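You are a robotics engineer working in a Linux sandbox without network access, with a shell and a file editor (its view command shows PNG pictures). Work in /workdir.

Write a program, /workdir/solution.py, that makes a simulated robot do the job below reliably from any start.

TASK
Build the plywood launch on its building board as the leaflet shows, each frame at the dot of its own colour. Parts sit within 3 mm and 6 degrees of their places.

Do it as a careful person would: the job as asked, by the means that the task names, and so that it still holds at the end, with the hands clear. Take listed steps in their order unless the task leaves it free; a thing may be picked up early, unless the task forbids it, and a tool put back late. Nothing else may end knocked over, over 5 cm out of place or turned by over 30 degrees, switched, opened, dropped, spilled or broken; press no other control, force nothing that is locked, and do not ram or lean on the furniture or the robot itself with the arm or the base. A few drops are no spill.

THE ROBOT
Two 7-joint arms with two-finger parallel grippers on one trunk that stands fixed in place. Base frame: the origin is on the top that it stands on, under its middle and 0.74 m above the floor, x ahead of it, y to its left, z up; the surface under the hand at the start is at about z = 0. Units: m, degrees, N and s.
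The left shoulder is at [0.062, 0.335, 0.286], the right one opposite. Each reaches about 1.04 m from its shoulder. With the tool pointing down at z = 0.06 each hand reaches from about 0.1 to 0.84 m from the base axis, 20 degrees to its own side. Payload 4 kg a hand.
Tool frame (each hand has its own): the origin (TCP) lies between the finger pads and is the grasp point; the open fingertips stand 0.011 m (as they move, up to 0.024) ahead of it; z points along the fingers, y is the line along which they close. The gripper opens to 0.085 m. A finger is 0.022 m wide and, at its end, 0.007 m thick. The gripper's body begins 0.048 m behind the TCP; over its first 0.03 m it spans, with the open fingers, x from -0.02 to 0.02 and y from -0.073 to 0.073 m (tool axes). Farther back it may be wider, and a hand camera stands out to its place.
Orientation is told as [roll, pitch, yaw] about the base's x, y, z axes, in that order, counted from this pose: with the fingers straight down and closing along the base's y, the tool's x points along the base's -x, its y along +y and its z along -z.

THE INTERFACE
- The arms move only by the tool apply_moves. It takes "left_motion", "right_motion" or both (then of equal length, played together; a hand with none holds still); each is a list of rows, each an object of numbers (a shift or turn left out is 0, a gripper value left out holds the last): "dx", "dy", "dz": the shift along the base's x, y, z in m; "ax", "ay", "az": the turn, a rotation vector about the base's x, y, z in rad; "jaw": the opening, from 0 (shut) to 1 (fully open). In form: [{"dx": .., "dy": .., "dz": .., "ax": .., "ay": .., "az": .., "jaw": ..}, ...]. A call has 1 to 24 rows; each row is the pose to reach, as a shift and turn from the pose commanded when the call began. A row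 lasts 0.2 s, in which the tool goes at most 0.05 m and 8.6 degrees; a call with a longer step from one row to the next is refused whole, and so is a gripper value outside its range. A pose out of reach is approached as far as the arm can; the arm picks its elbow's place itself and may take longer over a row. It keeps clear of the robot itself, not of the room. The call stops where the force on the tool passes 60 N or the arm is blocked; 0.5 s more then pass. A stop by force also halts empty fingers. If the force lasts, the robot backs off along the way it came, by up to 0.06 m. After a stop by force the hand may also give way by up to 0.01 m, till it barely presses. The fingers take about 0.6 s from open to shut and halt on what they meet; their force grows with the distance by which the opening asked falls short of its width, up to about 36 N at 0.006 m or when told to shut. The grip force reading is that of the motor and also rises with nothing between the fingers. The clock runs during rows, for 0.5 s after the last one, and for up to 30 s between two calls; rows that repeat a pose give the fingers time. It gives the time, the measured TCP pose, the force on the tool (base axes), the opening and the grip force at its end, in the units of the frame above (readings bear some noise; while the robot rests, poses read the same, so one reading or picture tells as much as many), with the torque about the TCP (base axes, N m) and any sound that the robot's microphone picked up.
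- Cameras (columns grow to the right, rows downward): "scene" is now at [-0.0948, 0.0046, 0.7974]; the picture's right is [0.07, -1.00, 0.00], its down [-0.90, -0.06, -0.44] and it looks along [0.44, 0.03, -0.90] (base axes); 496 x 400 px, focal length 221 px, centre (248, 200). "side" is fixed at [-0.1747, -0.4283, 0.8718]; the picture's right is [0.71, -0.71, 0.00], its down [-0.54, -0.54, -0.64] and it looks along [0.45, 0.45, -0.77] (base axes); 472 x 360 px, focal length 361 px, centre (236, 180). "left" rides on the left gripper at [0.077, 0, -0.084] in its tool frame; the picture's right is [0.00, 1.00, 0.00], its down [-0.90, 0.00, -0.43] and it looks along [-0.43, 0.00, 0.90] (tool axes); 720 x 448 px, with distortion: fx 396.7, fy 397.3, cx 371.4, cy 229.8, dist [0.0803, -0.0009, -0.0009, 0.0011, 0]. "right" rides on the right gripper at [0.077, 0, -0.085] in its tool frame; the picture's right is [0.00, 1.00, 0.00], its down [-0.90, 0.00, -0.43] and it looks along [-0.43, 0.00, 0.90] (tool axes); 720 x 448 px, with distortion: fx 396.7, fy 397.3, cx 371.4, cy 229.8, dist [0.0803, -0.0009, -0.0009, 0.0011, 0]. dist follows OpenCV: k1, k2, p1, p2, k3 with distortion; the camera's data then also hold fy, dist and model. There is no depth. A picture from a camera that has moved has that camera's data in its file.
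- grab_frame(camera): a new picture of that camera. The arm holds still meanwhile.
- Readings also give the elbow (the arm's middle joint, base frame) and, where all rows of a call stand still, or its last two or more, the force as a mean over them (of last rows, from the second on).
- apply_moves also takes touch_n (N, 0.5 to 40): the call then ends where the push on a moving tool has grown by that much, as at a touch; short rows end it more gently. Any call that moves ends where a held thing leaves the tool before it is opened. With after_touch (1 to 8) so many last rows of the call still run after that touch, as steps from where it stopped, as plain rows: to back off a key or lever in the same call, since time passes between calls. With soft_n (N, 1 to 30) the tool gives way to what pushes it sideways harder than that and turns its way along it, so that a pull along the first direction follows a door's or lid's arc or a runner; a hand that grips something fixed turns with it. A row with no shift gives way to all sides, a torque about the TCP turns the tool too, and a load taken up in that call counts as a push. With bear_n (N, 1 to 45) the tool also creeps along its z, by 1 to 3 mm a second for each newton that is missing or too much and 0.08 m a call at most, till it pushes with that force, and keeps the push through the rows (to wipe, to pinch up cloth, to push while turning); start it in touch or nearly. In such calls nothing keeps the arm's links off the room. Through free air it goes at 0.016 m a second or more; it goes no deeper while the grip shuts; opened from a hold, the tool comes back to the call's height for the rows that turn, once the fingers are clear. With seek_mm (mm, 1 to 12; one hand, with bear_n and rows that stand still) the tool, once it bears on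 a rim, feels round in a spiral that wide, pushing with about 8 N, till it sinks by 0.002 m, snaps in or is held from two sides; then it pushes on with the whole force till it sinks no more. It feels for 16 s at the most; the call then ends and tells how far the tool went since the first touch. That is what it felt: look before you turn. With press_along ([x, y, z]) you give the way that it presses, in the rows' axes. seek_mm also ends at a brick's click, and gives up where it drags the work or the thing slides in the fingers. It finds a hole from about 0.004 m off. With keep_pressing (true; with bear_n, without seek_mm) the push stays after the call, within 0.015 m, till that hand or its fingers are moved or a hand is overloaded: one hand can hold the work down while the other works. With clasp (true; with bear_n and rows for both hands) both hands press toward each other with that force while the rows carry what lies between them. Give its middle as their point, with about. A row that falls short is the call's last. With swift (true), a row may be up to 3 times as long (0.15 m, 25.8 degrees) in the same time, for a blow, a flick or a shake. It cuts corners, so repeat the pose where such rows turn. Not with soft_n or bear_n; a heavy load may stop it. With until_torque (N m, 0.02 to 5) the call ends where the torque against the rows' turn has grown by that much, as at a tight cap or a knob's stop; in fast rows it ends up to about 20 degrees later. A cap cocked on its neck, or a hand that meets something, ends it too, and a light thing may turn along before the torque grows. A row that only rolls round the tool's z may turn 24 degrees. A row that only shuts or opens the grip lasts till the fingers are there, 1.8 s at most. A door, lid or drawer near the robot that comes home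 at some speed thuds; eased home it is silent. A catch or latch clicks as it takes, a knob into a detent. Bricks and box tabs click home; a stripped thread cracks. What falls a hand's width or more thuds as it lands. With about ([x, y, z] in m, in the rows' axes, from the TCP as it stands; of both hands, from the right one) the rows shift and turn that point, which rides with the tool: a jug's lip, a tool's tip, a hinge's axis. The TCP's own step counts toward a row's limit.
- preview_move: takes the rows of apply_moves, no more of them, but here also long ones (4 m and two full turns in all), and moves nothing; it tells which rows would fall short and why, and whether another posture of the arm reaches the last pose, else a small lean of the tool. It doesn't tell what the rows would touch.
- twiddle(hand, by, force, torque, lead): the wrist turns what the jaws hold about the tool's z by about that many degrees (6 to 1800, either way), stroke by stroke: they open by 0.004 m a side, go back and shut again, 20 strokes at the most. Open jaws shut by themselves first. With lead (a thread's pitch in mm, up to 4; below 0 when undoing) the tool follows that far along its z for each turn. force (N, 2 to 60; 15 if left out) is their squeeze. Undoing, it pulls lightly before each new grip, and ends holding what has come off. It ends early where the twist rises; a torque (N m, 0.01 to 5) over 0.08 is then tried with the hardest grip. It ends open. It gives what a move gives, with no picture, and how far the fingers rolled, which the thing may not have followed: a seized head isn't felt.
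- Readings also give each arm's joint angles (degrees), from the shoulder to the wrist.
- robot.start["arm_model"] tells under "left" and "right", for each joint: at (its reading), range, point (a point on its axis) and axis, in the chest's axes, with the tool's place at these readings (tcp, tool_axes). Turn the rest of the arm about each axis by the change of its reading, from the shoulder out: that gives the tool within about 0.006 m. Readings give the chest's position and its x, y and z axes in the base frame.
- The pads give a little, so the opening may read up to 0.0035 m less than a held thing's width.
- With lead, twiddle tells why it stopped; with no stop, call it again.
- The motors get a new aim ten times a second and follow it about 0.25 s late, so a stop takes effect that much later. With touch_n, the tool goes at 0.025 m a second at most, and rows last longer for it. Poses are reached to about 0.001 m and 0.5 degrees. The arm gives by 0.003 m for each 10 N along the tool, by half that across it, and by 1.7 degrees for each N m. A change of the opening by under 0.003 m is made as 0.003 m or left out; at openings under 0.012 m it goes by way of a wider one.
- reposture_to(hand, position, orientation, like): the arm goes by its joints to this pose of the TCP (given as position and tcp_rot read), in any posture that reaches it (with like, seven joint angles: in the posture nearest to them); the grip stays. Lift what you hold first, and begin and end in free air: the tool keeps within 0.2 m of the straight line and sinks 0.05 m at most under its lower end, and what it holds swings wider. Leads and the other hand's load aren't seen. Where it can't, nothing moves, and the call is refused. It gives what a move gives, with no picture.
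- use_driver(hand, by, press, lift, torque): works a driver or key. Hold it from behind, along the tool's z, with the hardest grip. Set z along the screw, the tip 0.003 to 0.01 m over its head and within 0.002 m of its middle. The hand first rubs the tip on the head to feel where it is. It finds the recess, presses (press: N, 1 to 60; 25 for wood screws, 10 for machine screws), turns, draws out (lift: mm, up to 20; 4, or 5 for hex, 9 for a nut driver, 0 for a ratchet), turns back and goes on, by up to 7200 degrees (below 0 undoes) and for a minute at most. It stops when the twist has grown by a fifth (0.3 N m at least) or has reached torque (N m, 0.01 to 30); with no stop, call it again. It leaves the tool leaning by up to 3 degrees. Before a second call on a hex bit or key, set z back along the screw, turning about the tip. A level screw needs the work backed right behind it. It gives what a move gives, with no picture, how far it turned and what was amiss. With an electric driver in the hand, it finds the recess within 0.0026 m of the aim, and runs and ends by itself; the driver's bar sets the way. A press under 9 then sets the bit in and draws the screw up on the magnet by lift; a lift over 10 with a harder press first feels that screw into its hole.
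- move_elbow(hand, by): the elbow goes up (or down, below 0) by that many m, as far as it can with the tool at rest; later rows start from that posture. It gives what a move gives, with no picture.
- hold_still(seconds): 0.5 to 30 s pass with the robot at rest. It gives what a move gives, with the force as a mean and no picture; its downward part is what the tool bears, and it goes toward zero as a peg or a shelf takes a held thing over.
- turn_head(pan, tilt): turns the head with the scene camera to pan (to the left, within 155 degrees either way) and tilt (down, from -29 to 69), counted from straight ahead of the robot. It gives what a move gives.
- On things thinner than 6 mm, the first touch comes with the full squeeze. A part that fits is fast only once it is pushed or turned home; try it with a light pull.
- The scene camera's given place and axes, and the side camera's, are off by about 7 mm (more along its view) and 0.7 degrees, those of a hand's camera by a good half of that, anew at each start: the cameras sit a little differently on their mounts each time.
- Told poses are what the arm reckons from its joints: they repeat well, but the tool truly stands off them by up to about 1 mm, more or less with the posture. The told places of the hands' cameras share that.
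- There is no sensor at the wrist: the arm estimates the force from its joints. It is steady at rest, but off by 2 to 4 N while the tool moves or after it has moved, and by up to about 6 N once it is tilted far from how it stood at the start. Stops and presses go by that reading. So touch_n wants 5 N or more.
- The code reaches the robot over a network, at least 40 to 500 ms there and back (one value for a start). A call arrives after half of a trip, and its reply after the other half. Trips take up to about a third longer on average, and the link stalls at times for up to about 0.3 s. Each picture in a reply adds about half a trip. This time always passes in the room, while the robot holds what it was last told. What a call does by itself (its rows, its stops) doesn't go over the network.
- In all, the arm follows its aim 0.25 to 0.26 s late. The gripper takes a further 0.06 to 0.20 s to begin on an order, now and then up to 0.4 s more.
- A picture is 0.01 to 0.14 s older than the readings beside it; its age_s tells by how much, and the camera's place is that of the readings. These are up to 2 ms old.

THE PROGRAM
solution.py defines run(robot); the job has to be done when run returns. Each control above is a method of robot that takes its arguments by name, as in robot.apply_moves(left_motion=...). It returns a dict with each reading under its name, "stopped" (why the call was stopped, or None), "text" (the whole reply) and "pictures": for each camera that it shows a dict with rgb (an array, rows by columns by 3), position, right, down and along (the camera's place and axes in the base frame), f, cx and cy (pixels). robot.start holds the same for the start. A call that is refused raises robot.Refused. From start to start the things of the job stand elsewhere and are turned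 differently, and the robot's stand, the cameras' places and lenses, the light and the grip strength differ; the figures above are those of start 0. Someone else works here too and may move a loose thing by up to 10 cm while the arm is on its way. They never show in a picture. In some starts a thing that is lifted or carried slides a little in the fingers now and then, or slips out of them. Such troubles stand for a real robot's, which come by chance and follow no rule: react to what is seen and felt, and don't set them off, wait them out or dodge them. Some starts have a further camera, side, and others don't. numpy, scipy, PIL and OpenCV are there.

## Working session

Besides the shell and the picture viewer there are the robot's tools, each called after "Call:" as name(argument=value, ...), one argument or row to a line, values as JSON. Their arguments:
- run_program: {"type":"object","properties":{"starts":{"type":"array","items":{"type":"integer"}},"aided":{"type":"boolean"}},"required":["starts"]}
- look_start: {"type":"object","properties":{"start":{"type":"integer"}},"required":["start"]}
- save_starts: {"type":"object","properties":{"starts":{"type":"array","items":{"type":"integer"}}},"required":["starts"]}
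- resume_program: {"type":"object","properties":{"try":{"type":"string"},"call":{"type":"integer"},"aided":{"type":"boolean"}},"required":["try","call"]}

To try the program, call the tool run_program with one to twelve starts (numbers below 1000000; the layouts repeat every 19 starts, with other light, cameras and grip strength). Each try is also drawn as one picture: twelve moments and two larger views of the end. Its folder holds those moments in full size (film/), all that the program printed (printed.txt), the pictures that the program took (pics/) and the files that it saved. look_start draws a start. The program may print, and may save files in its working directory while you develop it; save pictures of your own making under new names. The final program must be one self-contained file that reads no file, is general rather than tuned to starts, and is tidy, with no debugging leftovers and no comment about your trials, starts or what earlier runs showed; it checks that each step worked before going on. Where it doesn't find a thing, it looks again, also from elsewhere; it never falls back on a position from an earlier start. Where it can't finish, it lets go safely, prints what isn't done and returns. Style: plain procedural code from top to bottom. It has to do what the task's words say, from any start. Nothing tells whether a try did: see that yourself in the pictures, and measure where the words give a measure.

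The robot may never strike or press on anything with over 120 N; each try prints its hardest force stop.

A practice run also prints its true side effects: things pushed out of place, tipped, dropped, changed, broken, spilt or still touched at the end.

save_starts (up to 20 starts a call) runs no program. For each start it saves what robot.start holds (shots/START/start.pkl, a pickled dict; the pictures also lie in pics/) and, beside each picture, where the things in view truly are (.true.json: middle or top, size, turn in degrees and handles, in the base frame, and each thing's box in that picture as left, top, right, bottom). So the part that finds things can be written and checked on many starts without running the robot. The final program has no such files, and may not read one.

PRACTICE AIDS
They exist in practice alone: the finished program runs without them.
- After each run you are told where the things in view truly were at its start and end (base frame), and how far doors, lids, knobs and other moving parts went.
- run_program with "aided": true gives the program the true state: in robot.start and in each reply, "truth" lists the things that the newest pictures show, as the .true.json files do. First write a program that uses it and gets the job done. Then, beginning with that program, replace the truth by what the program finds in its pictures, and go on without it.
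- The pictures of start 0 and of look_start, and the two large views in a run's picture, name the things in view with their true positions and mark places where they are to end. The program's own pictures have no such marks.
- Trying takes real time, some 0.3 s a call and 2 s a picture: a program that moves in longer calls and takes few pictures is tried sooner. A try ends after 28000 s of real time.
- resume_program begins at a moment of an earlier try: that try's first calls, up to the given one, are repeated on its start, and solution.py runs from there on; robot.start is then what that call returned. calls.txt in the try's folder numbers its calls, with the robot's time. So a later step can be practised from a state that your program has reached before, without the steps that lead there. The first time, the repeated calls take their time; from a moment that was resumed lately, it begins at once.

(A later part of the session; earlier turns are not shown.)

```bash
cd /workdir && cat p6b_fallen.py p7_survey.py
```

```text
# ---------------------------------------------------------------- finding a part that may lie any way round

# Mean and spread of redness, blueness and lightness.
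PAINTS = {
    "mat": ((-0.47, -0.19, -0.1), (0.08, 0.05, 0.35)), "cream": ((0.06, -0.07, 0.6), (0.05, 0.04, 0.3)),
    "shade": ((0.12, -0.21, -0.6), (0.06, 0.09, 0.5)), "grey": ((0, 0.04, 0.05), (0.04, 0.03, 0.35)),
    "ply": ((0.18, -0.31, 0.3), (0.06, 0.08, 0.55)), "planks": ((0.34, -0.47, -0.05), (0.07, 0.1, 0.45)),
    "white": ((0, -0.04, 0.2), (0.07, 0.06, 0.55)), "sheen": ((-0.18, -0.1, -0.45), (0.1, 0.05, 0.3)),
    "black": ((-0.08, -0.06, -0.9), (0.16, 0.11, 0.55)), "ochre": ((0.46, -1.3, -0.3), (0.1, 0.5, 0.45)),
    **{colour: ((*dot, 0), (0.17, 0.22, 0.55)) for colour, dot in DOTS.items()}, "red": ((1.1, 0, -0.6), (0.3, 0.12, 0.6)),
}
PAINTED = {
    "board": ["cream", "shade"], "keel rack": ["grey"], "frame rack": ["grey"], "mast stand": ["grey"], "next kit": list(PAINTS),
    "keel": ["ply"], **{colour + " frame": ["ply", colour] for colour in STATIONS}, "saddle": ["white", "sheen"],
    "stringer": ["planks"], "aft deck": ["planks", "white"], "fore deck": ["planks", "white"], "wheelhouse": ["white", "black"],
    "roof": ["red"], "funnel": ["ochre", "black"], "bollard": ["black"], "mast": ["planks", "white"],
}
# The height (mm) and paint of a spot that tells a part's ends apart.
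MARKS = {**{colour + " frame": (43, colour) for colour in STATIONS}, "funnel": (38, "black"), "mast": (74, "white")}
SURFACES = ("board", "keel rack", "frame rack", "aft deck", "fore deck")
LEVELS = (0, 4, 12, 78)  # The heights (mm) of the mat, the racks, the board and the decks.


def likeness(view, paints):
    """For each pixel, the logarithm of how likely it is that one of the paints looks so."""
    logs = [-0.5 * length((tints(view) - mean) / spread) ** 2 - np.log(spread).sum() for mean, spread in np.float32([PAINTS[p] for p in paints])]
    return functools.reduce(np.maximum, logs, 0.5)


def framed(view, area, gap):
    """The pixels of an area that lie on sharp edges, or between two that are less than the gap apart."""
    fine, coarse = [np.hypot(*np.gradient(cv2.GaussianBlur(tints(view)[..., 2], (0, 0), blur))) for blur in (0.7, 2.5)]
    sharp = (cv2.blur(fine - coarse, (2, 2)) > 0.015) & area
    return cv2.morphologyEx(sharp.astype(np.uint8), cv2.MORPH_CLOSE, np.ones((int(gap) | 1,) * 2)) > 0


def fresh_edges(view, others):
    """For each pixel, the edge there as a vector at twice its angle; none where the other things have edges."""
    known = np.zeros_like(view["blocked"])
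    for model, T in others:
        known[tuple(np.round(edges_in_view(view, model, T, others)[1]).astype(int).T[::-1])] = 1
    gx, gy = slopes(view)
    twice = np.dstack([(gy * gy - gx * gx).sum(2), -2 * (gx * gy).sum(2)])
    return twice * ((grown(known, 2) == 0) / (length(twice) + 60))[..., None]


def evidence(view, kind, others):
    """Maps of whether a pixel shows the part (1) or what would else be there (-1), the same for its mark, and the fresh edges."""
    own, behind = likeness(view, PAINTED[kind]), likeness(view, ["mat"])
    lowest = np.full(own.shape, -1.0)
    for model, T in others:
        [name], body = [name for name in SHAPES if SHAPES[name] is model], silhouette(view, [(model, T)])
        if body.any():
            near = grown(body, 2) > 0
            behind[near], lowest[near] = np.maximum(behind, likeness(view, PAINTED[name] + ["grey"] * (name == "board")))[near], 0
        if body.any() and name in SURFACES:
            top, rest = [silhouette(view, [({"solids": solids}, T)]) for solids in (model["solids"][:1], model["solids"][1:])]
            bare = grown(rest | (1 - top), 2) == 0
            behind[bare], lowest[bare] = likeness(view, [paint for paint in PAINTED[name] if paint != "white"])[bare], -1
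            if kind == "saddle" and name.endswith("rack"):
                inner = (grown(rest | (1 - top), 5) | view["blocked"]) == 0
                sharp = framed(view, inner, 0.022 * view["K"][0, 0] / view["pose"][2, 3])
                behind[bare] = (own + np.where(sharp, -3, 1.5) * inner)[bare]
    mark = likeness(view, [MARKS[kind][1]]) if kind in MARKS else own
    rest = likeness(view, PAINTED[kind][:1])
    charts = np.dstack([np.clip((own - behind) / 3, lowest, 1), np.clip((mark - np.maximum(behind, rest)) / 3, lowest, 1), fresh_edges(view, others)])
    charts[view["blocked"] > 0] = 0
    charts[[0, 1, 2, -1]] = charts[:, [0, -1]] = 0
    return charts.astype(np.float32)


@functools.cache
def probes(kind):
    """From a part's middle: points spread through it, points of its mark, directions, and for each pairs of points along its outline."""
    model, random, points, outlines = SHAPES[kind], np.random.default_rng(0), [], []
    for solid in model["solids"]:
        low, high = np.r_[solid["from"].min(0), solid["z"][0]], np.r_[solid["from"].max(0), solid["z"][1]]
        inside = random.uniform(low, high, (int(4e6 * np.sort(high - low)[1:].prod()) + 100, 3))
        points.append(carry(inv(solid["into"]), inside[within(solid, inside[:, :2])]))
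    body, centre = random.permutation(np.concatenate(points)), middle_of(model)
    mark = random.permutation(body[np.argsort(length(body - MARKS.get(kind, [0])[0] * MM * UP))[:len(body) // 12]])
    sights = np.array([carry(turn("z", 137.5 * k), (np.sqrt(1 - z * z), 0, z)) for k, z in enumerate(np.linspace(-1, 1, 160))])
    for sight in sights:
        across, eye = np.cross(model["tangents"], sight), centre + 5 * sight
        hits = [hidden(eye, 2 * (model["points"] + side * MM * unit(across)) - eye, [(model, np.eye(4))]) for side in (0.3, -0.3)]
        shares = np.cumsum(length(across) * (hits[0] != hits[1]))
        chosen = np.searchsorted(shares, (0.3 + 0.618 * np.arange(50)) % 1 * shares[-1])
        outlines.append(model["points"][chosen] + np.array([0, MM])[:, None, None] * model["tangents"][chosen])
    return body[:100] - centre, mark[:6] - centre, sights, np.array(outlines) - centre


def support(kind, views, charts, R, p, count):
    """For rows of rotations and places of a part's middle, how well the evidence in the views bears them out."""
    (body, mark, sights, outlines), total = probes(kind), 0
    sides = unit(body.std(0).prod() / body.std(0))
    places = np.r_[body[:count], mark] @ R.transpose(0, 2, 1) + p[:, None]
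    for view, chart in zip(views, charts):
        sight = np.einsum("nij,ni->nj", R, unit(view["pose"][:3, 3] - p))
        inside = sample(chart, project(view, places))
        covered = inside[:, :count, 0].mean(1) + 0.3 * (kind in MARKS) * inside[:, count:, 1].mean(1)
        pairs = outlines[np.argmax(sight @ sights.T, 1), :, :count // 2].swapaxes(0, 1)
        pixels, ends = project(view, pairs @ R.transpose(0, 2, 1) + p[:, None])
        (u, v), edges = np.moveaxis(unit(ends - pixels), -1, 0), sample(chart, pixels)
        outlined = (edges[..., 2] * (u * u - v * v) + edges[..., 3] * 2 * u * v).mean(1)
        total = total + length(sight * sides) * covered + 2 * np.sqrt(length(sight * sides)) * outlined
    return total / len(views)


def likely_poses(kind, views, charts, middle, reach):
    """(Pose, whether it lies on a face) of the distinct poses that the evidence bears out best, by a random search.

    They are kept in families: the leaning ones, and one for each side that may be up."""
    random, model, points = np.random.default_rng(len(views)), SHAPES[kind], probes(kind)[0]
    centre = middle_of(model)
    corners = model["points"][ConvexHull(model["points"]).vertices] - centre
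    radius = length(corners).max()
    axes = [np.arange(m - r, m + r, 0.005) for m, r in zip(middle, reach)] + [np.arange(0.003, 0.15, 0.007)]
    cells = np.stack(np.meshgrid(*axes), -1).reshape(-1, len(axes[2]), 3)
    coarse, medium, fine = [[cv2.GaussianBlur(chart, (0, 0), blur) for chart in charts] for blur in (3, 1.8, 0.8)]
    seen = sum(sample(chart, project(view, cells)) for view, chart in zip(views, coarse))
    merit = np.maximum(seen[..., 0], 1e-3).astype(float).ravel() ** 5
    count = 32000
    faces, ways = ConvexHull(corners).equations, unit(random.normal(size=(count, 3)))
    ups = -faces[np.argmax(ways @ faces[:, :3].T / -faces[:, 3], 1), :3]
    family = (np.arange(count) % 2) * (1 + np.argmax(np.c_[ups, -ups], 1))
    ups = unit(ups + random.normal(size=(count, 3)) * ((family == 0) * random.uniform(0, 0.6, count))[:, None])
    ahead = unit(np.cross(ups, random.normal(size=(count, 3))))
    R = np.stack([ahead, np.cross(ups, ahead), ups], 1)
    p = cells.reshape(-1, 3)[random.choice(len(merit), count, p=merit / merit.sum())] - np.einsum("nij,nj->ni", R, random.choice(points, count))

    def score(R, p, charts, count):
        p[:, 2] = np.maximum(p[:, 2], -(R[:, 2] @ corners.T).min(1))
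        return support(kind, views, charts, R, p, count)

    for size, keep, step, maps in ((30, 2400, 0.006, coarse), (50, 600, 0.004, medium), (100, 180, 0.002, fine)):
        merit = score(R, p, maps, size)
        order = np.argsort(-merit)
        best = np.concatenate([order[family[order] == k][:keep // (6 if k else 2)] for k in range(7)])
        R, p, family, merit = R[best], p[best], family[best], merit[best]
        for _ in range(int(1200 / keep ** 0.5)):
            moves = random.normal(size=(len(p), 6)) * step * random.uniform(0, 1, (len(p), 6)) ** 2 * 2
            moves[family > 0, 3:5] = 0
            about = Rotation.from_rotvec(moves[:, 3:] / radius).as_matrix()
            spin = (family == 0)[:, None] * random.normal(size=p.shape) * step * 30 * (points.std(0) / points.std(0).max()) ** 4
            R1, p1 = about @ R @ Rotation.from_rotvec(spin).as_matrix(), p + moves[:, :3]
            tried = score(R1, p1, maps, size)
            better = tried > merit
            R[better], p[better], merit[better] = R1[better], p1[better], tried[better]
    period, poses, marks, quota = FITS[kind][0], [], [], [8] + [3] * 6
    for k in np.argsort(-merit):
        x, z = R[k, :, 0], R[k, :, 2]
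        mark = np.r_[p[k] / 0.01, 3 * z, 3 * x * (period == 360), 2 * np.outer(x, x).ravel() * (period == 180), 2 * (family[k] > 0)]
        if merit[k] > 0.5 * merit.max() > 0 and quota[family[k]] and all(length(mark - seen) > 1 for seen in marks):
            quota[family[k]] -= 1
            marks.append(mark)
            poses.append((pose(p[k], R[k]) @ pose(-centre), family[k] > 0))
    return poses


def refine(kind, T, views, screens, flat, leeway):
    """A part's pose fitted to its edges in all six ways, the share of the edge points that the views show, and their number."""
    model = SHAPES[kind]
    about = T @ pose(middle_of(model))
    size = np.ptp(model["points"], axis=0) / 2
    turns = leeway / np.sqrt(size @ size - size ** 2) * [1, 1, FITS[kind][0] > 0]
    if flat:
        about, turns = pose(about[:3, 3]), np.array([0, 0, leeway / length(size)])

    def place(x):
        return about @ nudge(x) @ inv(about) @ T

    ranges = np.r_[[leeway] * 3, turns]
    found = place(fit([(view, model, place) for view in views], np.maximum(ranges, 0.002), ranges, screens)[0])
    shares, counts = np.array([fit([(view, model, lambda x: pose(x) @ found)], [0.0005] * 3, None, screens)[1:] for view in views]).T
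    return found, shares @ counts / max(counts.sum(), 1), counts.sum()


def find_fallen(kind, views, others, middle, reach, guesses):
    """Looks for a part, lying in any way, within reach (x, y) of the middle and at the guessed poses.

    Gives its pose and the share of its edges that the views show."""
    model, charts = SHAPES[kind], [evidence(view, kind, others) for view in views]
    size, centre = np.ptp(model["points"], axis=0), pose(middle_of(model))

    def judge(T, flat):
        T, share, count = refine(kind, T, views, others, flat, 0.003)
        [borne] = support(kind, views, charts, T[None, :3, :3], (T @ centre)[None, :3, 3], 100)
        worth = max(borne, 0) ** 2 * count * max(share - 0.3, 0) ** 2 * (1 + 0.1 * flat)
        DEV.setdefault("tried", []).append((worth, borne, share, count, flat, T))  # DEV
        return worth, T, flat, share * (borne > 0)

    tried = [judge(T, flat) for T, flat in likely_poses(kind, views, charts, middle, reach) + [(T, False) for T in guesses]]
    _, T, flat, _ = max(tried, key=lambda item: item[0])
    for k, axis in enumerate("xyz"):
        square = np.ptp(np.delete(size, k)) < 0.007
        tried += [judge(T @ centre @ turn(axis, angle) @ inv(centre), flat) for angle in ((90, 180, 270) if square else (180,))]
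    _, T, _, share = max(tried + [judge(T, False)], key=lambda item: item[0])
    return T, share


def laid_flat(kind, T):
    """The pose at which a part lies with a face on a level surface, if there is one very near this pose."""
    points = carry(T, SHAPES[kind]["points"])
    normals, centre = ConvexHull(points).equations[:, :3], pose(points.mean(0))
    down = normals[np.argmin(normals[:, 2])]
    laid = centre @ nudge(np.r_[0, 0, 0, np.cross(down, -UP)]) @ inv(centre)
    drops = np.array(LEVELS) * MM - carry(laid, points)[:, 2].min()
    laid = shift(z=drops[np.argmin(abs(drops))]) @ laid
    return laid @ T if length(carry(laid, points) - points).max() < 0.0022 else None


# ---------------------------------------------------------------- looking over the bench

# Points of the bench in the boat's frame (mm), with the camera's distance, the hand's yaw and its lean.
# The first three of each hand show the board.
TOUR = {
    "left": [(110, 0, 0.28, 110, 5), (90, 150, 0.40, 180, 20), (110, -20, 0.36, -100, 10),
             (-220, -40, 0.42, 180, 10), (-230, 230, 0.42, 180, 25)],
    "right": [(150, 0, 0.28, -110, 5), (160, -50, 0.40, 190, 10), (190, 90, 0.38, 100, 15),
              (440, -20, 0.42, 180, 10), (430, 270, 0.42, 180, 25)],
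}
BENCH = ((0.08, 0.08, 0), (0.42, 0.52))


def find_board():
    """The rough poses of the board and the leaflets, from the head's camera."""
    view = as_view("scene", cell["start"]["pictures"]["scene"])
    looks = [(*spot_board(view), view)]
    for pan, down in ((0, 64), (25, 60), (-25, 60), (0, 50), (50, 60), (-50, 60)):
        if looks[-1][0] < 1.47:
            send("turn_head", pan=pan, tilt=down)
            view = take_picture("scene")
            looks.append((*spot_board(view), view))
    merit, board, view = max(looks, key=lambda look: look[0])
    if merit < 1.3:
        raise Trouble("the building board wasn't found")
    cell["board"] = board
    cell["leaflets"] = [fit_leaflet(board @ shift(0.05, 0.265), [view], [0.1, 0.06, 0.15]), board @ shift(0.826, 0.277)]


def fit_leaflet(T, views, ranges):
    def place(x):
        return T @ nudge(np.r_[x[:2], 0, 0, 0, x[2]])

    return place(fit([(view, SHAPES["leaflet"], place) for view in views], [0.06, 0.05, 0.1], ranges)[0])


def tour(hand, turned=0):
    """The hand's pictures of its half of the bench, each with the readings that go with it."""
    park(other(hand))
    set_opening(hand, FULL_OPENING)
    views = []
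    for x, y, distance, yaw, lean in TOUR[hand]:
        for change in (turned, turned + 20, turned - 20):
            goal = looking_at(carry(cell["board"], (x * MM, y * MM, 0)), distance, yaw + change, lean)
            angles = best_posture(hand, [goal], load_of(hand))[0]
            if angles is not None:
                travel(hand, goal, angles)
                views.append(take_picture(hand))
                break
    return views


def rests_of(kind):
    return [shift(z=0.004 if kind in ("keel", "stringer", "mast") or kind.endswith("frame") else 0)]


def known_things(without=None):
    return [(SHAPES[thing["kind"]], thing["pose"]) for thing in cell["things"] if thing["pose"] is not None and thing is not without]


def survey():
    """Measures the cameras' mounts, the board, the racks and where the parts lie."""
    find_board()
    rough = cell["board"]
    views = {hand: tour(hand) for hand in HANDS}
    park("right")
    boards = [calibrate(hand, [views[hand][k] for k in (2, 0, 1)]) for hand in HANDS]
    board = cell["board"] = boards[0] @ nudge(six_of(inv(boards[0]) @ boards[1]) / 2)
    views = views["left"] + views["right"]
    for view in views:
        view["pose"] = view["told"] @ cell["mount"][view["camera"]]
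    cell["leaflets"] = [fit_leaflet(board @ inv(rough) @ T, views, [0.03, 0.025, 0.06]) for T in cell["leaflets"]]
    cell["fixtures"] = [(SHAPES["board"], board), (SHAPES["next kit"], board)]
    racks = {}
    for kind, middle in (("keel rack", (0.135, 0.16, 0)), ("frame rack", (-0.15, 0.06, 0))):
        T, sure = find(kind, views, [np.eye(4)], [], carry(board, middle), (0.22, 0.25))
        if sure > 0.2:
            cell["fixtures"].append((SHAPES[kind], T))
            racks[kind.split()[0]] = T[:3, 3]
    for thing in sorted(cell["things"], key=lambda thing: list(LOOKS).index(thing["kind"])):
        rack = racks.get(thing["kind"].split()[-1])
        if rack is None or not spot(thing, views, rack, (0.18, 0.18)):
            spot(thing, views, carry(board, BENCH[0]), BENCH[1])
        if thing["kind"] == "mast" and thing["pose"] is not None:
            cell["fixtures"].append((SHAPES["mast stand"], pose(thing["pose"][:3, 3] * [1, 1, 0])))


def spot(thing, views, middle, reach):
    """Looks for a part in pictures and notes its pose; tells whether it is there."""
    others = known_things(thing)
    slots = [rack @ shift(x, y, 0.004) for model, rack in cell["fixtures"] if model is SHAPES["frame rack"] and thing["kind"].endswith("frame")
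             for x in (-0.0525, 0, 0.0525) for y in (-0.065, 0.065)]
    slots = [slot for slot in slots if all(difference(slot, T)[0] > 0.01 for _, T in others)]
    T, sure = find(thing["kind"], views, rests_of(thing["kind"]), others, middle, reach, slots)
    note("spot", thing["kind"], round(sure, 2), None if T is None else brief(inv(cell["board"]) @ T))  # DEV
    if sure < 0.17:
        return False
    note_pose(thing, T, leeway(thing["kind"]))
    if thing["kind"] == "wheelhouse":
        thing["bow"] = 0
        note_bow(thing, views)
    return True


def note_pose(thing, T, ranges, views=()):
    """Notes where a loose part lies, how far it may be off that, and the pictures that its height rests on."""
    thing.update(pose=T, leeway=ranges, views=list(views), last=None)


def spot_fallen(thing, views, middle, reach):
    """Looks for a part that may lie in any way, then again from close by, and notes its pose; tells whether it is there."""
    kind, model, others = thing["kind"], SHAPES[thing["kind"]], obstacles(thing)
    radius = length(model["points"] - middle_of(model)).max()
    T, share = find_fallen(kind, views, others, middle, reach, [T for T in (thing["last"], seat_of(thing)) if T is not None])
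    note("fallen", kind, round(share, 2), brief(inv(cell["board"]) @ T))  # DEV
    dump_views(thing, views, middle, reach)  # DEV
    if share < 0.45:
        return False
    middle = carry(T, middle_of(model))
    views = views_of(middle, 0.19 + radius, (-5, 10, -20, 25), 4)
    T, share = find_fallen(kind, views, others, middle, (radius + 0.01,) * 2, [T])
    note("closer", kind, laid_flat(kind, T) is not None, round(share, 2), brief(inv(cell["board"]) @ T), true_error(kind, T))  # DEV
    dump_views(thing, views, middle, (radius + 0.01,) * 2, T)  # DEV
    if share < 0.55:
        return False
    if FITS[kind][0] == 0:
        T = T @ turn("z", np.degrees(np.arctan2(T[2, 1], T[2, 0])))
    if laid_flat(kind, T) is not None:
        note_pose(thing, laid_flat(kind, T), np.array([0.004, 0.004, 0, 0, 0, min(0.004 / radius, 0.1)]))
    else:
        note_pose(thing, T, np.array([0.003] * 3 + [min(0.002 / radius, 0.1)] * 3), views)
    if kind == "wheelhouse":
        thing["bow"] = 0
        note_bow(thing, views)
    if thing is next_part():
        check_neighbours(thing, views)
    return True


def check_neighbours(thing, views):
    """Loses track of the parts that the views of a fallen one no longer show where they were."""
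    for near in [near for near in reversed(cell["things"]) if near is not thing and near["pose"] is not None]:
        model, T = SHAPES[near["kind"]], near["pose"]
        whole, seen = [sum(len(edges_in_view(view, model, T, screens)[0]) for view in views) for screens in ([], obstacles(near))]
        if seen > max(150, 0.55 * whole):
            share = fit([(view, model, lambda x: T @ nudge(x)) for view in views], [0.0015] * 3 + [0.01, 0.01, 0.03],
                        [0.002, 0.002, 0, 0, 0, 0], obstacles(near))[1]
            if share < (0.25 if near["home"] else 0.45):
                note("NEIGHBOUR", near["kind"], near["home"], round(share, 2))  # DEV
                lose_track(near, T, True)
                if near is next_part():
                    return


def note_bow(thing, views):
    """Adds what the views show of the way that the wheelhouse faces."""
    thing["bow"] += bow_first(thing["pose"], views, obstacles(thing))
    if thing["bow"] < 0:
        thing["pose"], thing["bow"] = thing["pose"] @ turn("z", 180), -thing["bow"]


def views_of(point, distance, leans, count):
    """Pictures of a point from several sides, by the hand that is best placed for it."""
    options, points = [], cloud(obstacles())
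    for hand in HANDS:
        for yaw in range(0, 360, 30):
            for rank, lean in enumerate(leans):
                goal = looking_at(point, distance, yaw, lean)
                angles, cost = best_posture(hand, [goal], load_with(FULL_OPENING), alone(hand))
                sight = np.linspace(carry(goal @ CAMERA_MOUNT, (0, 0, 0)), point, 30)[:-3]
                if angles is not None and hand_room(goal, FULL_OPENING, points) > 0.025 and to_furniture(sight).min() > 0.005:
                    options.append((cost + rank, hand, yaw, goal))
                    break
    chosen, views = [], []
    for _, hand, yaw, goal in sorted(options, key=lambda option: option[0]):
        if len(chosen) < count and all(abs((yaw - seen + 180) % 360 - 180) > 80 for _, seen, _ in chosen):
            chosen.append((hand, yaw, goal))
    for hand, _, goal in sorted(chosen, key=lambda choice: choice[:2]):
        park(other(hand))
        travel(hand, goal)
        set_opening(hand, FULL_OPENING)
        views.append(take_picture(hand))
        views[-1]["screens"] += [(SHAPES["leaflet stand"], T) for T in cell["leaflets"]]
    if not views:
        raise Trouble("no hand can look at the place")
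    return views


def look_for(thing):
    """Finds a part anew: first about where it was last seen, then all over the bench, from two sets of places."""
    def found(views, middle, reach):
        return (not thing["fallen"] and spot(thing, views, middle, reach)) or spot_fallen(thing, views, middle, reach)

    model = SHAPES[thing["kind"]]
    if thing["last"] is not None:
        last, radius = carry(thing["last"], middle_of(model)), length(model["points"]).max()
        if found(views_of(last * [1, 1, 0], 0.33 + radius / 2, (10, 25, -5), 4), last, (0.13 + radius,) * 2):
            return
    for turned in (0, 35):
        if found(tour("left", turned) + tour("right", -turned), carry(cell["board"], BENCH[0]), BENCH[1]):
            return
    thing["last"] = None
    raise Trouble(f"the {thing['kind']} wasn't found")
```

```bash
cd /workdir && cat p9_place.py p0_dev.py
```

```text
# ---------------------------------------------------------------- fitting a part

def built():
    """The board and the parts that are in their places, as (shape, pose)."""
    return [(SHAPES["board"], cell["board"])] + [(SHAPES[thing["kind"]], thing["pose"]) for thing in cell["things"] if thing["home"]]


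def watch(hand):
    """Brings the other hand to where its camera sees, from the side, the hovering part and its place below."""
    model, watcher, tool = SHAPES[cell["held"][hand]["kind"]], other(hand), shift(z=-HOVER) @ tool_pose(hand)
    T = tool @ cell["held"][hand]["in hand"]
    point = carry(T, model["points"].mean(0)) + 0.008 * UP
    screens, points = built() + [(hand_shape(opening(hand), 15), tool)], cloud(obstacles() + [(model, T), (model, held_pose(hand))])
    rivals = [joints(hand), reach(hand, [joints(hand)], tool)[0][0]]
    set_opening(watcher, FULL_OPENING)
    load, heights, options, ranked = load_of(watcher), skyline(), [], []
    for yaw in range(0, 360, 15):
        for distance, lean in ((0.23, -30), (0.27, -25), (0.32, -20)):
            goal = looking_at(point, distance, yaw, lean)
            eye = carry(goal @ CAMERA_MOUNT, (0, 0, 0))
            seen = 1 - hidden(eye, carry(T, model["points"][::5]), screens).mean()
            options.append((15 * distance + 2 * abs(unit(eye - point) @ tool[:3, 0]) - 2 * np.log(seen + 0.02), goal))
    for cost, goal in sorted(options, key=lambda option: option[0]):
        if (len(ranked) < 3 or cost + 0.4 < min(option[0] for option in ranked)) and to_robot(carry(goal, load), watcher, rivals).min() > 0.03:
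            angles, strain = best_posture(watcher, [goal], load, rivals, 0.03)
            if angles is not None and hand_room(goal, FULL_OPENING, points) > 0.025:
                ranked.append((cost + strain + 3 * (not way_is_clear(watcher, joints(watcher), angles, load, heights)), goal, angles))
    for cost, goal, angles in sorted(ranked, key=lambda option: option[0]):
        try:
            note("watch", brief(inv(cell["board"]) @ goal @ TOOL_DOWN), "%.1f" % cost)  # DEV
            return travel(watcher, goal, angles)
        except Blocked as trouble:
            note(trouble)  # DEV
            continue
    raise Trouble("the other hand has no place to watch from")


def boat_views(thing, T):
    """A picture by each hand, with the cameras' poses set right by what they show of the board and the boat."""
    views, boat, about = both_views(), merged(built()), pose(T[:3, 3])
    for view in views:
        x, share, count = fit([(view, boat, lambda x: about @ nudge(x) @ inv(about))], [0.0015] * 3 + [0.004] * 3,
                              [0.003, 0.003, 0.0015, 0, 0, 0], [(SHAPES[thing["kind"]], T)])
        view["pose"] = about @ inv(nudge(x)) @ inv(about) @ view["pose"]
        note("  view", view["camera"], np.round(x * 1e3, 1), round(share, 2), count)  # DEV
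    for host in cell["things"]:
        if host["kind"] == FITS[thing["kind"]][3]:
            host["pose"] = refit(host, views, [(SHAPES[thing["kind"]], T)], np.zeros(6))[0]
    return views


def refit(thing, views, screens, ranges):
    """The pose of a part that stands on the boat, fitted anew, and the share of its edges that the views show."""
    def place(x):
        return thing["pose"] @ nudge(x)

    spreads = [0.001, 0.001, 0.001, 0.01, 0.01, max(0.02, ranges[5]) if FITS[thing["kind"]][0] else 1e-6]
    x, share, _ = fit([(view, SHAPES[thing["kind"]], place) for view in views], spreads, ranges if any(ranges) else None, obstacles(thing) + screens)
    return place(x), share


def measure(hand, leeway):
    """Sets right how the part lies in the hand, from new pictures; tells whether they show it there."""
    return fit_in_hand(hand, boat_views(cell["held"][hand], held_pose(hand)), leeway)


def aim(hand, seat):
    """The tool's pose that puts the held part at the seat."""
    thing, T = cell["held"][hand], held_pose(hand)
    if FITS[thing["kind"]][0] == 0:
        seat = seat @ turn("z", heading(inv(seat) @ T))
    return seat @ inv(thing["in hand"])


def twist(thing):
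    """Degrees by which a part is turned from its place."""
    period = FITS[thing["kind"]][0]
    return (heading(inv(seat_of(thing)) @ thing["pose"]) + period / 2) % period - period / 2 if period else 0


def sits_home(thing):
    """Whether a part's pose is that of its place. A frame may be more askew, as it is set square before its deck goes on."""
    off = inv(seat_of(thing)) @ thing["pose"]
    return length(off[:3, 3]) < 0.0026 and tilt(off) < 5 and abs(twist(thing)) < (12 if thing["kind"].endswith("frame") else 5)


def frames_under(thing):
    """The frames that a part, if it is a deck, is to cover."""
    return [frame for frame in cell["things"] if thing["kind"].endswith("deck") and frame["kind"].endswith("frame")
            and frame["home"] and difference(frame["seat"], thing["seat"])[0] < 0.1]


def askew(frame):
    return abs(twist(frame)) > 3 and frame["failed"].count("askew") < 2


def check_frames(hand):
    """Measures how the frames stand that the held part is to cover; it is Trouble if one is askew."""
    thing = cell["held"][hand]
    views = boat_views(thing, held_pose(hand)) if frames_under(thing) else []
    for frame in frames_under(thing):
        T, share = refit(frame, views, [(SHAPES[thing["kind"]], held_pose(hand))], [0, 0, 0, 0, 0, 0.16])
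        if share > 0.35:
            frame["pose"] = T
        note("  twist", frame["kind"], round(twist(frame), 1), round(share, 2))  # DEV
    if any(askew(frame) for frame in frames_under(thing)):
        raise Trouble(f"a frame under the {thing['kind']} stands askew")


def set_square(frame):
    """Turns a frame square in its slot."""
    frame["failed"].append("askew")
    choice = plan_grip(frame, True)
    if choice:
        hand, grip, width, wide = choice
        hover_at(hand, frame["pose"] @ grip, wide)
        try:
            take(hand, frame["kind"], grip, width, wide, lambda part: frame["pose"])
            frame["pose"] = frame["pose"] @ turn("z", -twist(frame))
            move(hand, frame["pose"] @ grip)
        finally:
            set_opening(hand, wide)
            move(hand, shift(z=HOVER) @ tool_pose(hand), 0.008)


def insert(hand):
    """Fits the held part in its place, lets go, and checks that it sits there."""
    thing = cell["held"][hand]
    kind, (_, clear, entry, _) = thing["kind"], FITS[thing["kind"]]
    _, seat, wide, angles = plan_seat(hand, thing, thing["in hand"], thing["width"])
    if seat is None:
        raise Trouble(f"the {kind} needs another grip")
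    turned = inv(seat_of(thing)) @ seat
    travel(hand, shift(z=HOVER) @ seat @ inv(thing["in hand"]), angles)
    watch(hand)
    check_frames(hand)
    for _ in range(4):
        if not measure(hand, 0.005) and not measure(hand, 0.015):
            raise Trouble(f"the {kind} wasn't seen in the hand")
        move_freely(hand, shift(z=(clear + 10) * MM) @ aim(hand, seat_of(thing) @ turned), 0.02)
        for _ in range(3):
            move_exactly(hand, shift(z=(entry + 3) * MM) @ aim(hand, seat_of(thing) @ turned))
            measure(hand, 0.002)
            miss = six_of(inv(aim(hand, seat_of(thing) @ turned) @ thing["in hand"]) @ held_pose(hand))
            note(" miss", np.round(miss * 1e3, 1))  # DEV
            if length(miss[:2]) < 0.001 and length(miss[3:]) < 0.015:
                break
        move_exactly(hand, shift(z=(entry + 2) * MM) @ aim(hand, seat_of(thing) @ turned))
        goal = aim(hand, seat_of(thing) @ turned)
        move(hand, shift(z=-0.003) @ goal, 0.002, touch_n=10)
        note(" in", cell["reading"]["stopped"], brief(inv(goal @ thing["in hand"]) @ held_pose(hand)), cell["reading"][hand + "_wrist_force"])  # DEV
        measure(hand, 0.002)
        gap = (inv(seat_of(thing)) @ held_pose(hand))[2, 3]
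        note(" gap %.1f" % (gap * 1e3))  # DEV
        if gap < np.clip(0.3 * entry, 2, 4) * MM:
            break
        move_freely(hand, shift(z=HOVER - gap) @ tool_pose(hand), 0.01)
    else:
        raise Trouble(f"the {kind} didn't go home")
    note_pose(thing, held_pose(hand), leeway(kind))
    let_go(hand, wide)
    views = boat_views(thing, thing["pose"])
    thing["pose"], share = refit(thing, views, [], [0.002] * 3 + [0] * 3)
    note(" done", kind, brief(inv(cell["board"] @ thing["seat"]) @ thing["pose"]), round(share, 2), true_error(kind, thing["pose"]))  # DEV
    for view in views:  # DEV
        keep(view, built() + [(SHAPES[kind], thing["pose"])], "done " + kind)  # DEV
    thing["home"] = share > 0.5 and sits_home(thing)
    if not thing["home"]:
        lose_track(thing, thing["pose"], True)
        raise Trouble(f"the {kind} doesn't seem to sit in its place")
    park(other(hand))


# ---------------------------------------------------------------- the job

TRIES = 12


def build(thing):
    """One try at the next part."""
    thing["tries"] += 1
    for hand in list(cell["held"]):
        put_aside(hand)
    for loose in cell["things"]:
        if loose["pose"] is None and (loose is thing or loose["last"] is not None):
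            look_for(loose)
            loose["home"] = sits_home(loose)
    if thing is not next_part():
        return
    for loose in cell["things"]:
        if loose is not thing and not loose["home"] and loose["pose"] is not None and over_board(loose):
            put_aside(pick(loose, to_seat=False))
    for frame in filter(askew, frames_under(thing)):
        set_square(frame)
    if thing["kind"] == "wheelhouse" and thing["bow"] < 3:
        note_bow(thing, views_of(carry(thing["pose"], middle_of(SHAPES["wheelhouse"])), 0.25, (-15, 0, 15), 2))
    hand = pick(thing)
    maybe_drop(hand)  # DEV
    if plan_seat(hand, thing, thing["in hand"], thing["width"])[1] is None and hand_over(hand):
        hand = other(hand)
    insert(hand)


def attempt(times, step, *arguments):
    """Runs a step till it works out, so many times at most; tells whether it did."""
    for _ in range(times):
        try:
            step(*arguments)
            return True
        except Trouble as trouble:
            print(trouble)
            note("TROUBLE", trouble)  # DEV
    return False


def clear_hands():
    """Puts down what is still held, if need be right where it is, and takes the hands away."""
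    for hand in list(cell["held"]):
        if not attempt(1, put_aside, hand) and hand in cell["held"]:
            move(hand, shift(z=-0.4) @ tool_pose(hand), 0.005, touch_n=5)
            let_go(hand, opening(hand) + 0.01)
    for hand in HANDS:
        park(hand)


def run(robot):
    cell.update(robot=robot, start=robot.start, reading=robot.start, mount={}, mat={}, held={}, parked={}, fixtures=[], leaflets=[],
                things=[{"kind": kind, "seat": shift(x * MM, y * MM, z * MM), "pose": None, "last": None, "home": False,
                         "fallen": False, "tries": 0, "failed": []} for kind, x, y, z in BUILD])
    if attempt(2, survey):
        while next_part() and next_part()["tries"] < TRIES:
            checkpoint(next_part())  # DEV
            attempt(1, build, next_part())
            skip(next_part())  # DEV
        attempt(3, clear_hands)
    missing = [thing["kind"] for thing in cell["things"] if not thing["home"]]
    print("Not fitted: " + ", ".join(missing) if missing else "The launch is built.")


# ---------------------------------------------------------------- development aids
import pickle as _pickle, time as _time, os as _os, base64 as _b64
import warnings as _w; _w.simplefilter("ignore", UserWarning)
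np.set_printoptions(suppress=True, linewidth=200)
DEV = {"calls": 0, "kept": [], "truth": None, "until": None, "state": None, "lines": [], "t0": _time.time()}
_KIND = {'plywood keel': 'keel', 'ballast saddle': 'saddle', 'deck stringer': 'stringer', 'wheelhouse roof': 'roof', 'ship funnel': 'funnel', 'deck bollard': 'bollard', 'wooden mast': 'mast'}


class Counted:
    def __init__(self, robot):
        self.robot, self.Refused = robot, robot.Refused

    def __getattr__(self, name):
        def call(**k):
            DEV["calls"] += 1
            r = getattr(self.robot, name)(**k)
            DEV["pics"] = DEV.get("pics", 0) + (name == "grab_frame")
            if r.get("truth"):
                DEV["truth"] = r["truth"]
            return r
        return call


def note(*a):
    DEV["lines"].append("%4d %4.0f " % (DEV["calls"], cell["reading"]["t"]) + " ".join(x[:18] if str(x).startswith("stopped in") else str(x) for x in a))
    open("notes.txt", "a").write(DEV["lines"][-1] + "\n")
    if a and a[0] in ("TROUBLE", "grip", "meet"):
        _pickle.dump((DEV["calls"], state()), open("st_%d.pkl" % DEV["calls"], "wb"))


def brief(T):
    return "[%.1f %.1f %.1f | %.1f %.1f %.1f]" % (*T[:3, 3] * 1e3, *Rotation.from_matrix(T[:3, :3]).as_euler("xyz", degrees=True))


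def true_error(kind, T):
    t = DEV["truth"]
    if isinstance(t, dict):
        t = t.get("things", [x for v in t.values() if isinstance(v, list) for x in v])
    c = [x for x in t or [] if isinstance(x, dict) and _KIND.get(x["name"], x["name"].replace(" dot", "")) == kind]
    if not c:
        return ""
    DEV.setdefault("sizes", {})[kind] = c[0]["size"]
    x = min(c, key=lambda x: np.linalg.norm(np.array(x["centre"]) - T[:3, 3]))
    return "true-est [%.1f %.1f %.1f | %.1f]" % (*(np.array([*x["centre"][:2], x["foot_top_z"][0]]) - T[:3, 3]) * 1e3, (x["yaw"] - heading(T) + 90) % 180 - 90)


def keep(view, things, name):
    names = {id(m): k for k, m in SHAPES.items()}
    DEV["kept"].append({"name": name, "call": DEV["calls"], "view": {k: view[k] for k in ("camera", "told", "pose", "K", "dist", "tool", "opening")},
                        "n": view["n"], "things": [(names[id(m)], T) for m, T in things],
                        "hands": {h: (opening(h), tool_pose(h)) for h in HANDS}})


class Enough(Exception):
    pass


def state():
    names = {id(m): k for k, m in SHAPES.items()}
    s = {k: v for k, v in cell.items() if k not in ("robot", "reading")}
    s["start"] = {k: v for k, v in cell["start"].items() if k not in ("pictures", "truth")}
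    s["fixtures"] = [(names[id(m)], T) for m, T in cell["fixtures"]]
    s["things"] = [{**t, "views": []} for t in cell["things"]]
    s["held"] = {h: s["things"][[u is t for u in cell["things"]].index(True)] for h, t in cell["held"].items()}
    s["now"] = {k: v for k, v in cell["reading"].items() if k not in ("pictures", "truth")}
    return s


def checkpoint(thing):
    k = [t is thing for t in cell["things"]].index(True)
    if not thing["tries"]:
        _pickle.dump((DEV["calls"], state()), open("state_%d.pkl" % k, "wb"))
        note("=== part", k, thing["kind"], "call", DEV["calls"], "real %.0f" % (_time.time() - DEV["t0"]))
    if thing["kind"] == "aft deck" and not thing["tries"] and dice().uniform() < DEV.get("twist", 0):
        attempt(1, twist_frame, cell["things"][dice().integers(1, 7)])
    if DEV["until"] is not None and k >= DEV["until"]:
        raise Enough("enough")


def dice():
    return DEV.setdefault("random", np.random.default_rng(int(abs(cell["start"]["pictures"]["scene"]["position"][0]) * 1e6) + DEV.get("seed", 0)))


def twist_frame(frame):
    T = frame["pose"]
    note("FORCED twist", frame["kind"])
    hand, grip, width, wide = plan_grip(frame, True)
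    hover_at(hand, T @ grip, wide)
    take(hand, frame["kind"], grip, width, wide, lambda part: T)
    move(hand, T @ turn("z", dice().choice([-7, 7])) @ grip)
    set_opening(hand, wide)
    move(hand, shift(z=HOVER) @ tool_pose(hand), 0.008)


def resumed():
    if not isinstance(cell["robot"], Counted):
        cell["robot"] = Counted(cell["robot"])
    if DEV["state"] is None:
        return False
    DEV["calls"], s = _pickle.loads(_b64.b64decode(DEV["state"]))
    cell.update(s)
    cell["fixtures"] = [(SHAPES[k], T) for k, T in s["fixtures"]]
    for thing, (kind, x, y, z) in zip(cell["things"], BUILD):
        thing["seat"] = shift(x * MM, y * MM, z * MM)
    return True


def dump_views(thing, views, middle, reach, T=None):
    DEV["dumps"] = DEV.get("dumps", 0) + 1
    k = [t is thing for t in cell["things"]].index(True)
    out = [{a: b for a, b in v.items() if a not in ("slopes", "tints", "screens")} for v in views]
    out = [{a: b for a, b in v.items() if a not in ("rgb", "blocked")} | {"blocked": np.packbits(v["blocked"])} for v in out]
    _pickle.dump((k, state(), out, DEV["truth"], middle, reach, T), open("lost_%d.pkl" % DEV["dumps"], "wb"))
    note("dump", DEV["dumps"])


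def skip(thing):
    if not thing or thing["tries"] < TRIES or not DEV.get("drop") or thing["kind"] in ("keel", "aft deck", "fore deck", "wheelhouse", "roof"):
        return
    note("SKIP", thing["kind"])
    if thing["pose"] is None or not over_board(thing):
        thing.update(last=None, skipped=True)


def next_part():
    return next((thing for thing in cell["things"] if not thing["home"] and not thing.get("skipped")), None)


def force_slide(thing):
    if DEV.get("slide") and thing["fallen"] and not thing.get("slid"):
        thing["slid"] = True
        if DEV.setdefault("random", np.random.default_rng(0)).uniform() < DEV["slide"]:
            note("FORCED push")
            return True


def maybe_drop(hand):
    thing = cell["held"][hand]
    random = dice()
    if thing.get("dropped", 0) >= DEV.get("again", 1) or not any(k in thing["kind"] for k in DEV.get("kinds", [""])):
        return
    thing["dropped"] = thing.get("dropped", 0) + 1
    if random.uniform() > DEV.get("drop", 0):
        return
    seat = plan_seat(hand, thing, thing["in hand"], thing["width"])[1]
    if seat is None:
        return
    a, b, f = tool_pose(hand), shift(z=HOVER) @ seat @ inv(thing["in hand"]), np.clip(random.uniform(-0.2, 1.1), 0, 1)
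    goal = pose(a[:3, 3] + f * (b - a)[:3, 3], (a if f < 0.5 else b)[:3, :3]) @ nudge(np.r_[0, 0, 0, random.normal(0, [0.12, 0.12, 0.4])])
    if f > 0:
        riders = carry(goal, load_of(hand))
        goal = shift(z=max((skyline()(riders) - riders[:, 2]).max() + 0.022, 0)) @ goal
        try:
            travel(hand, goal)
        except Blocked:
            pass
    note("DROP", thing["kind"], "%.2f" % f, brief(inv(cell["board"]) @ held_pose(hand)))
    set_opening(hand, min(thing["width"] + 0.012, FULL_OPENING))


def finish():
    note(DEV.get("sizes"))
    _pickle.dump((DEV.get("pics", 0), DEV["kept"]), open("kept.pkl", "wb"))
    _pickle.dump((DEV["calls"], state()), open("state_end.pkl", "wb"))
    print("t", cell["reading"]["t"], "calls", DEV["calls"], "real %.0f" % (_time.time() - DEV["t0"]))


plain_run, plain_survey = run, survey


def survey():
    if not resumed():
        plain_survey()
    if "experiment" in globals():
        experiment()
        raise Enough


def run(robot):
    global TRIES
    TRIES = DEV.get("tries", TRIES)
    try:
        plain_run(robot)
    except Enough:
        pass
    finally:
        finish()
```

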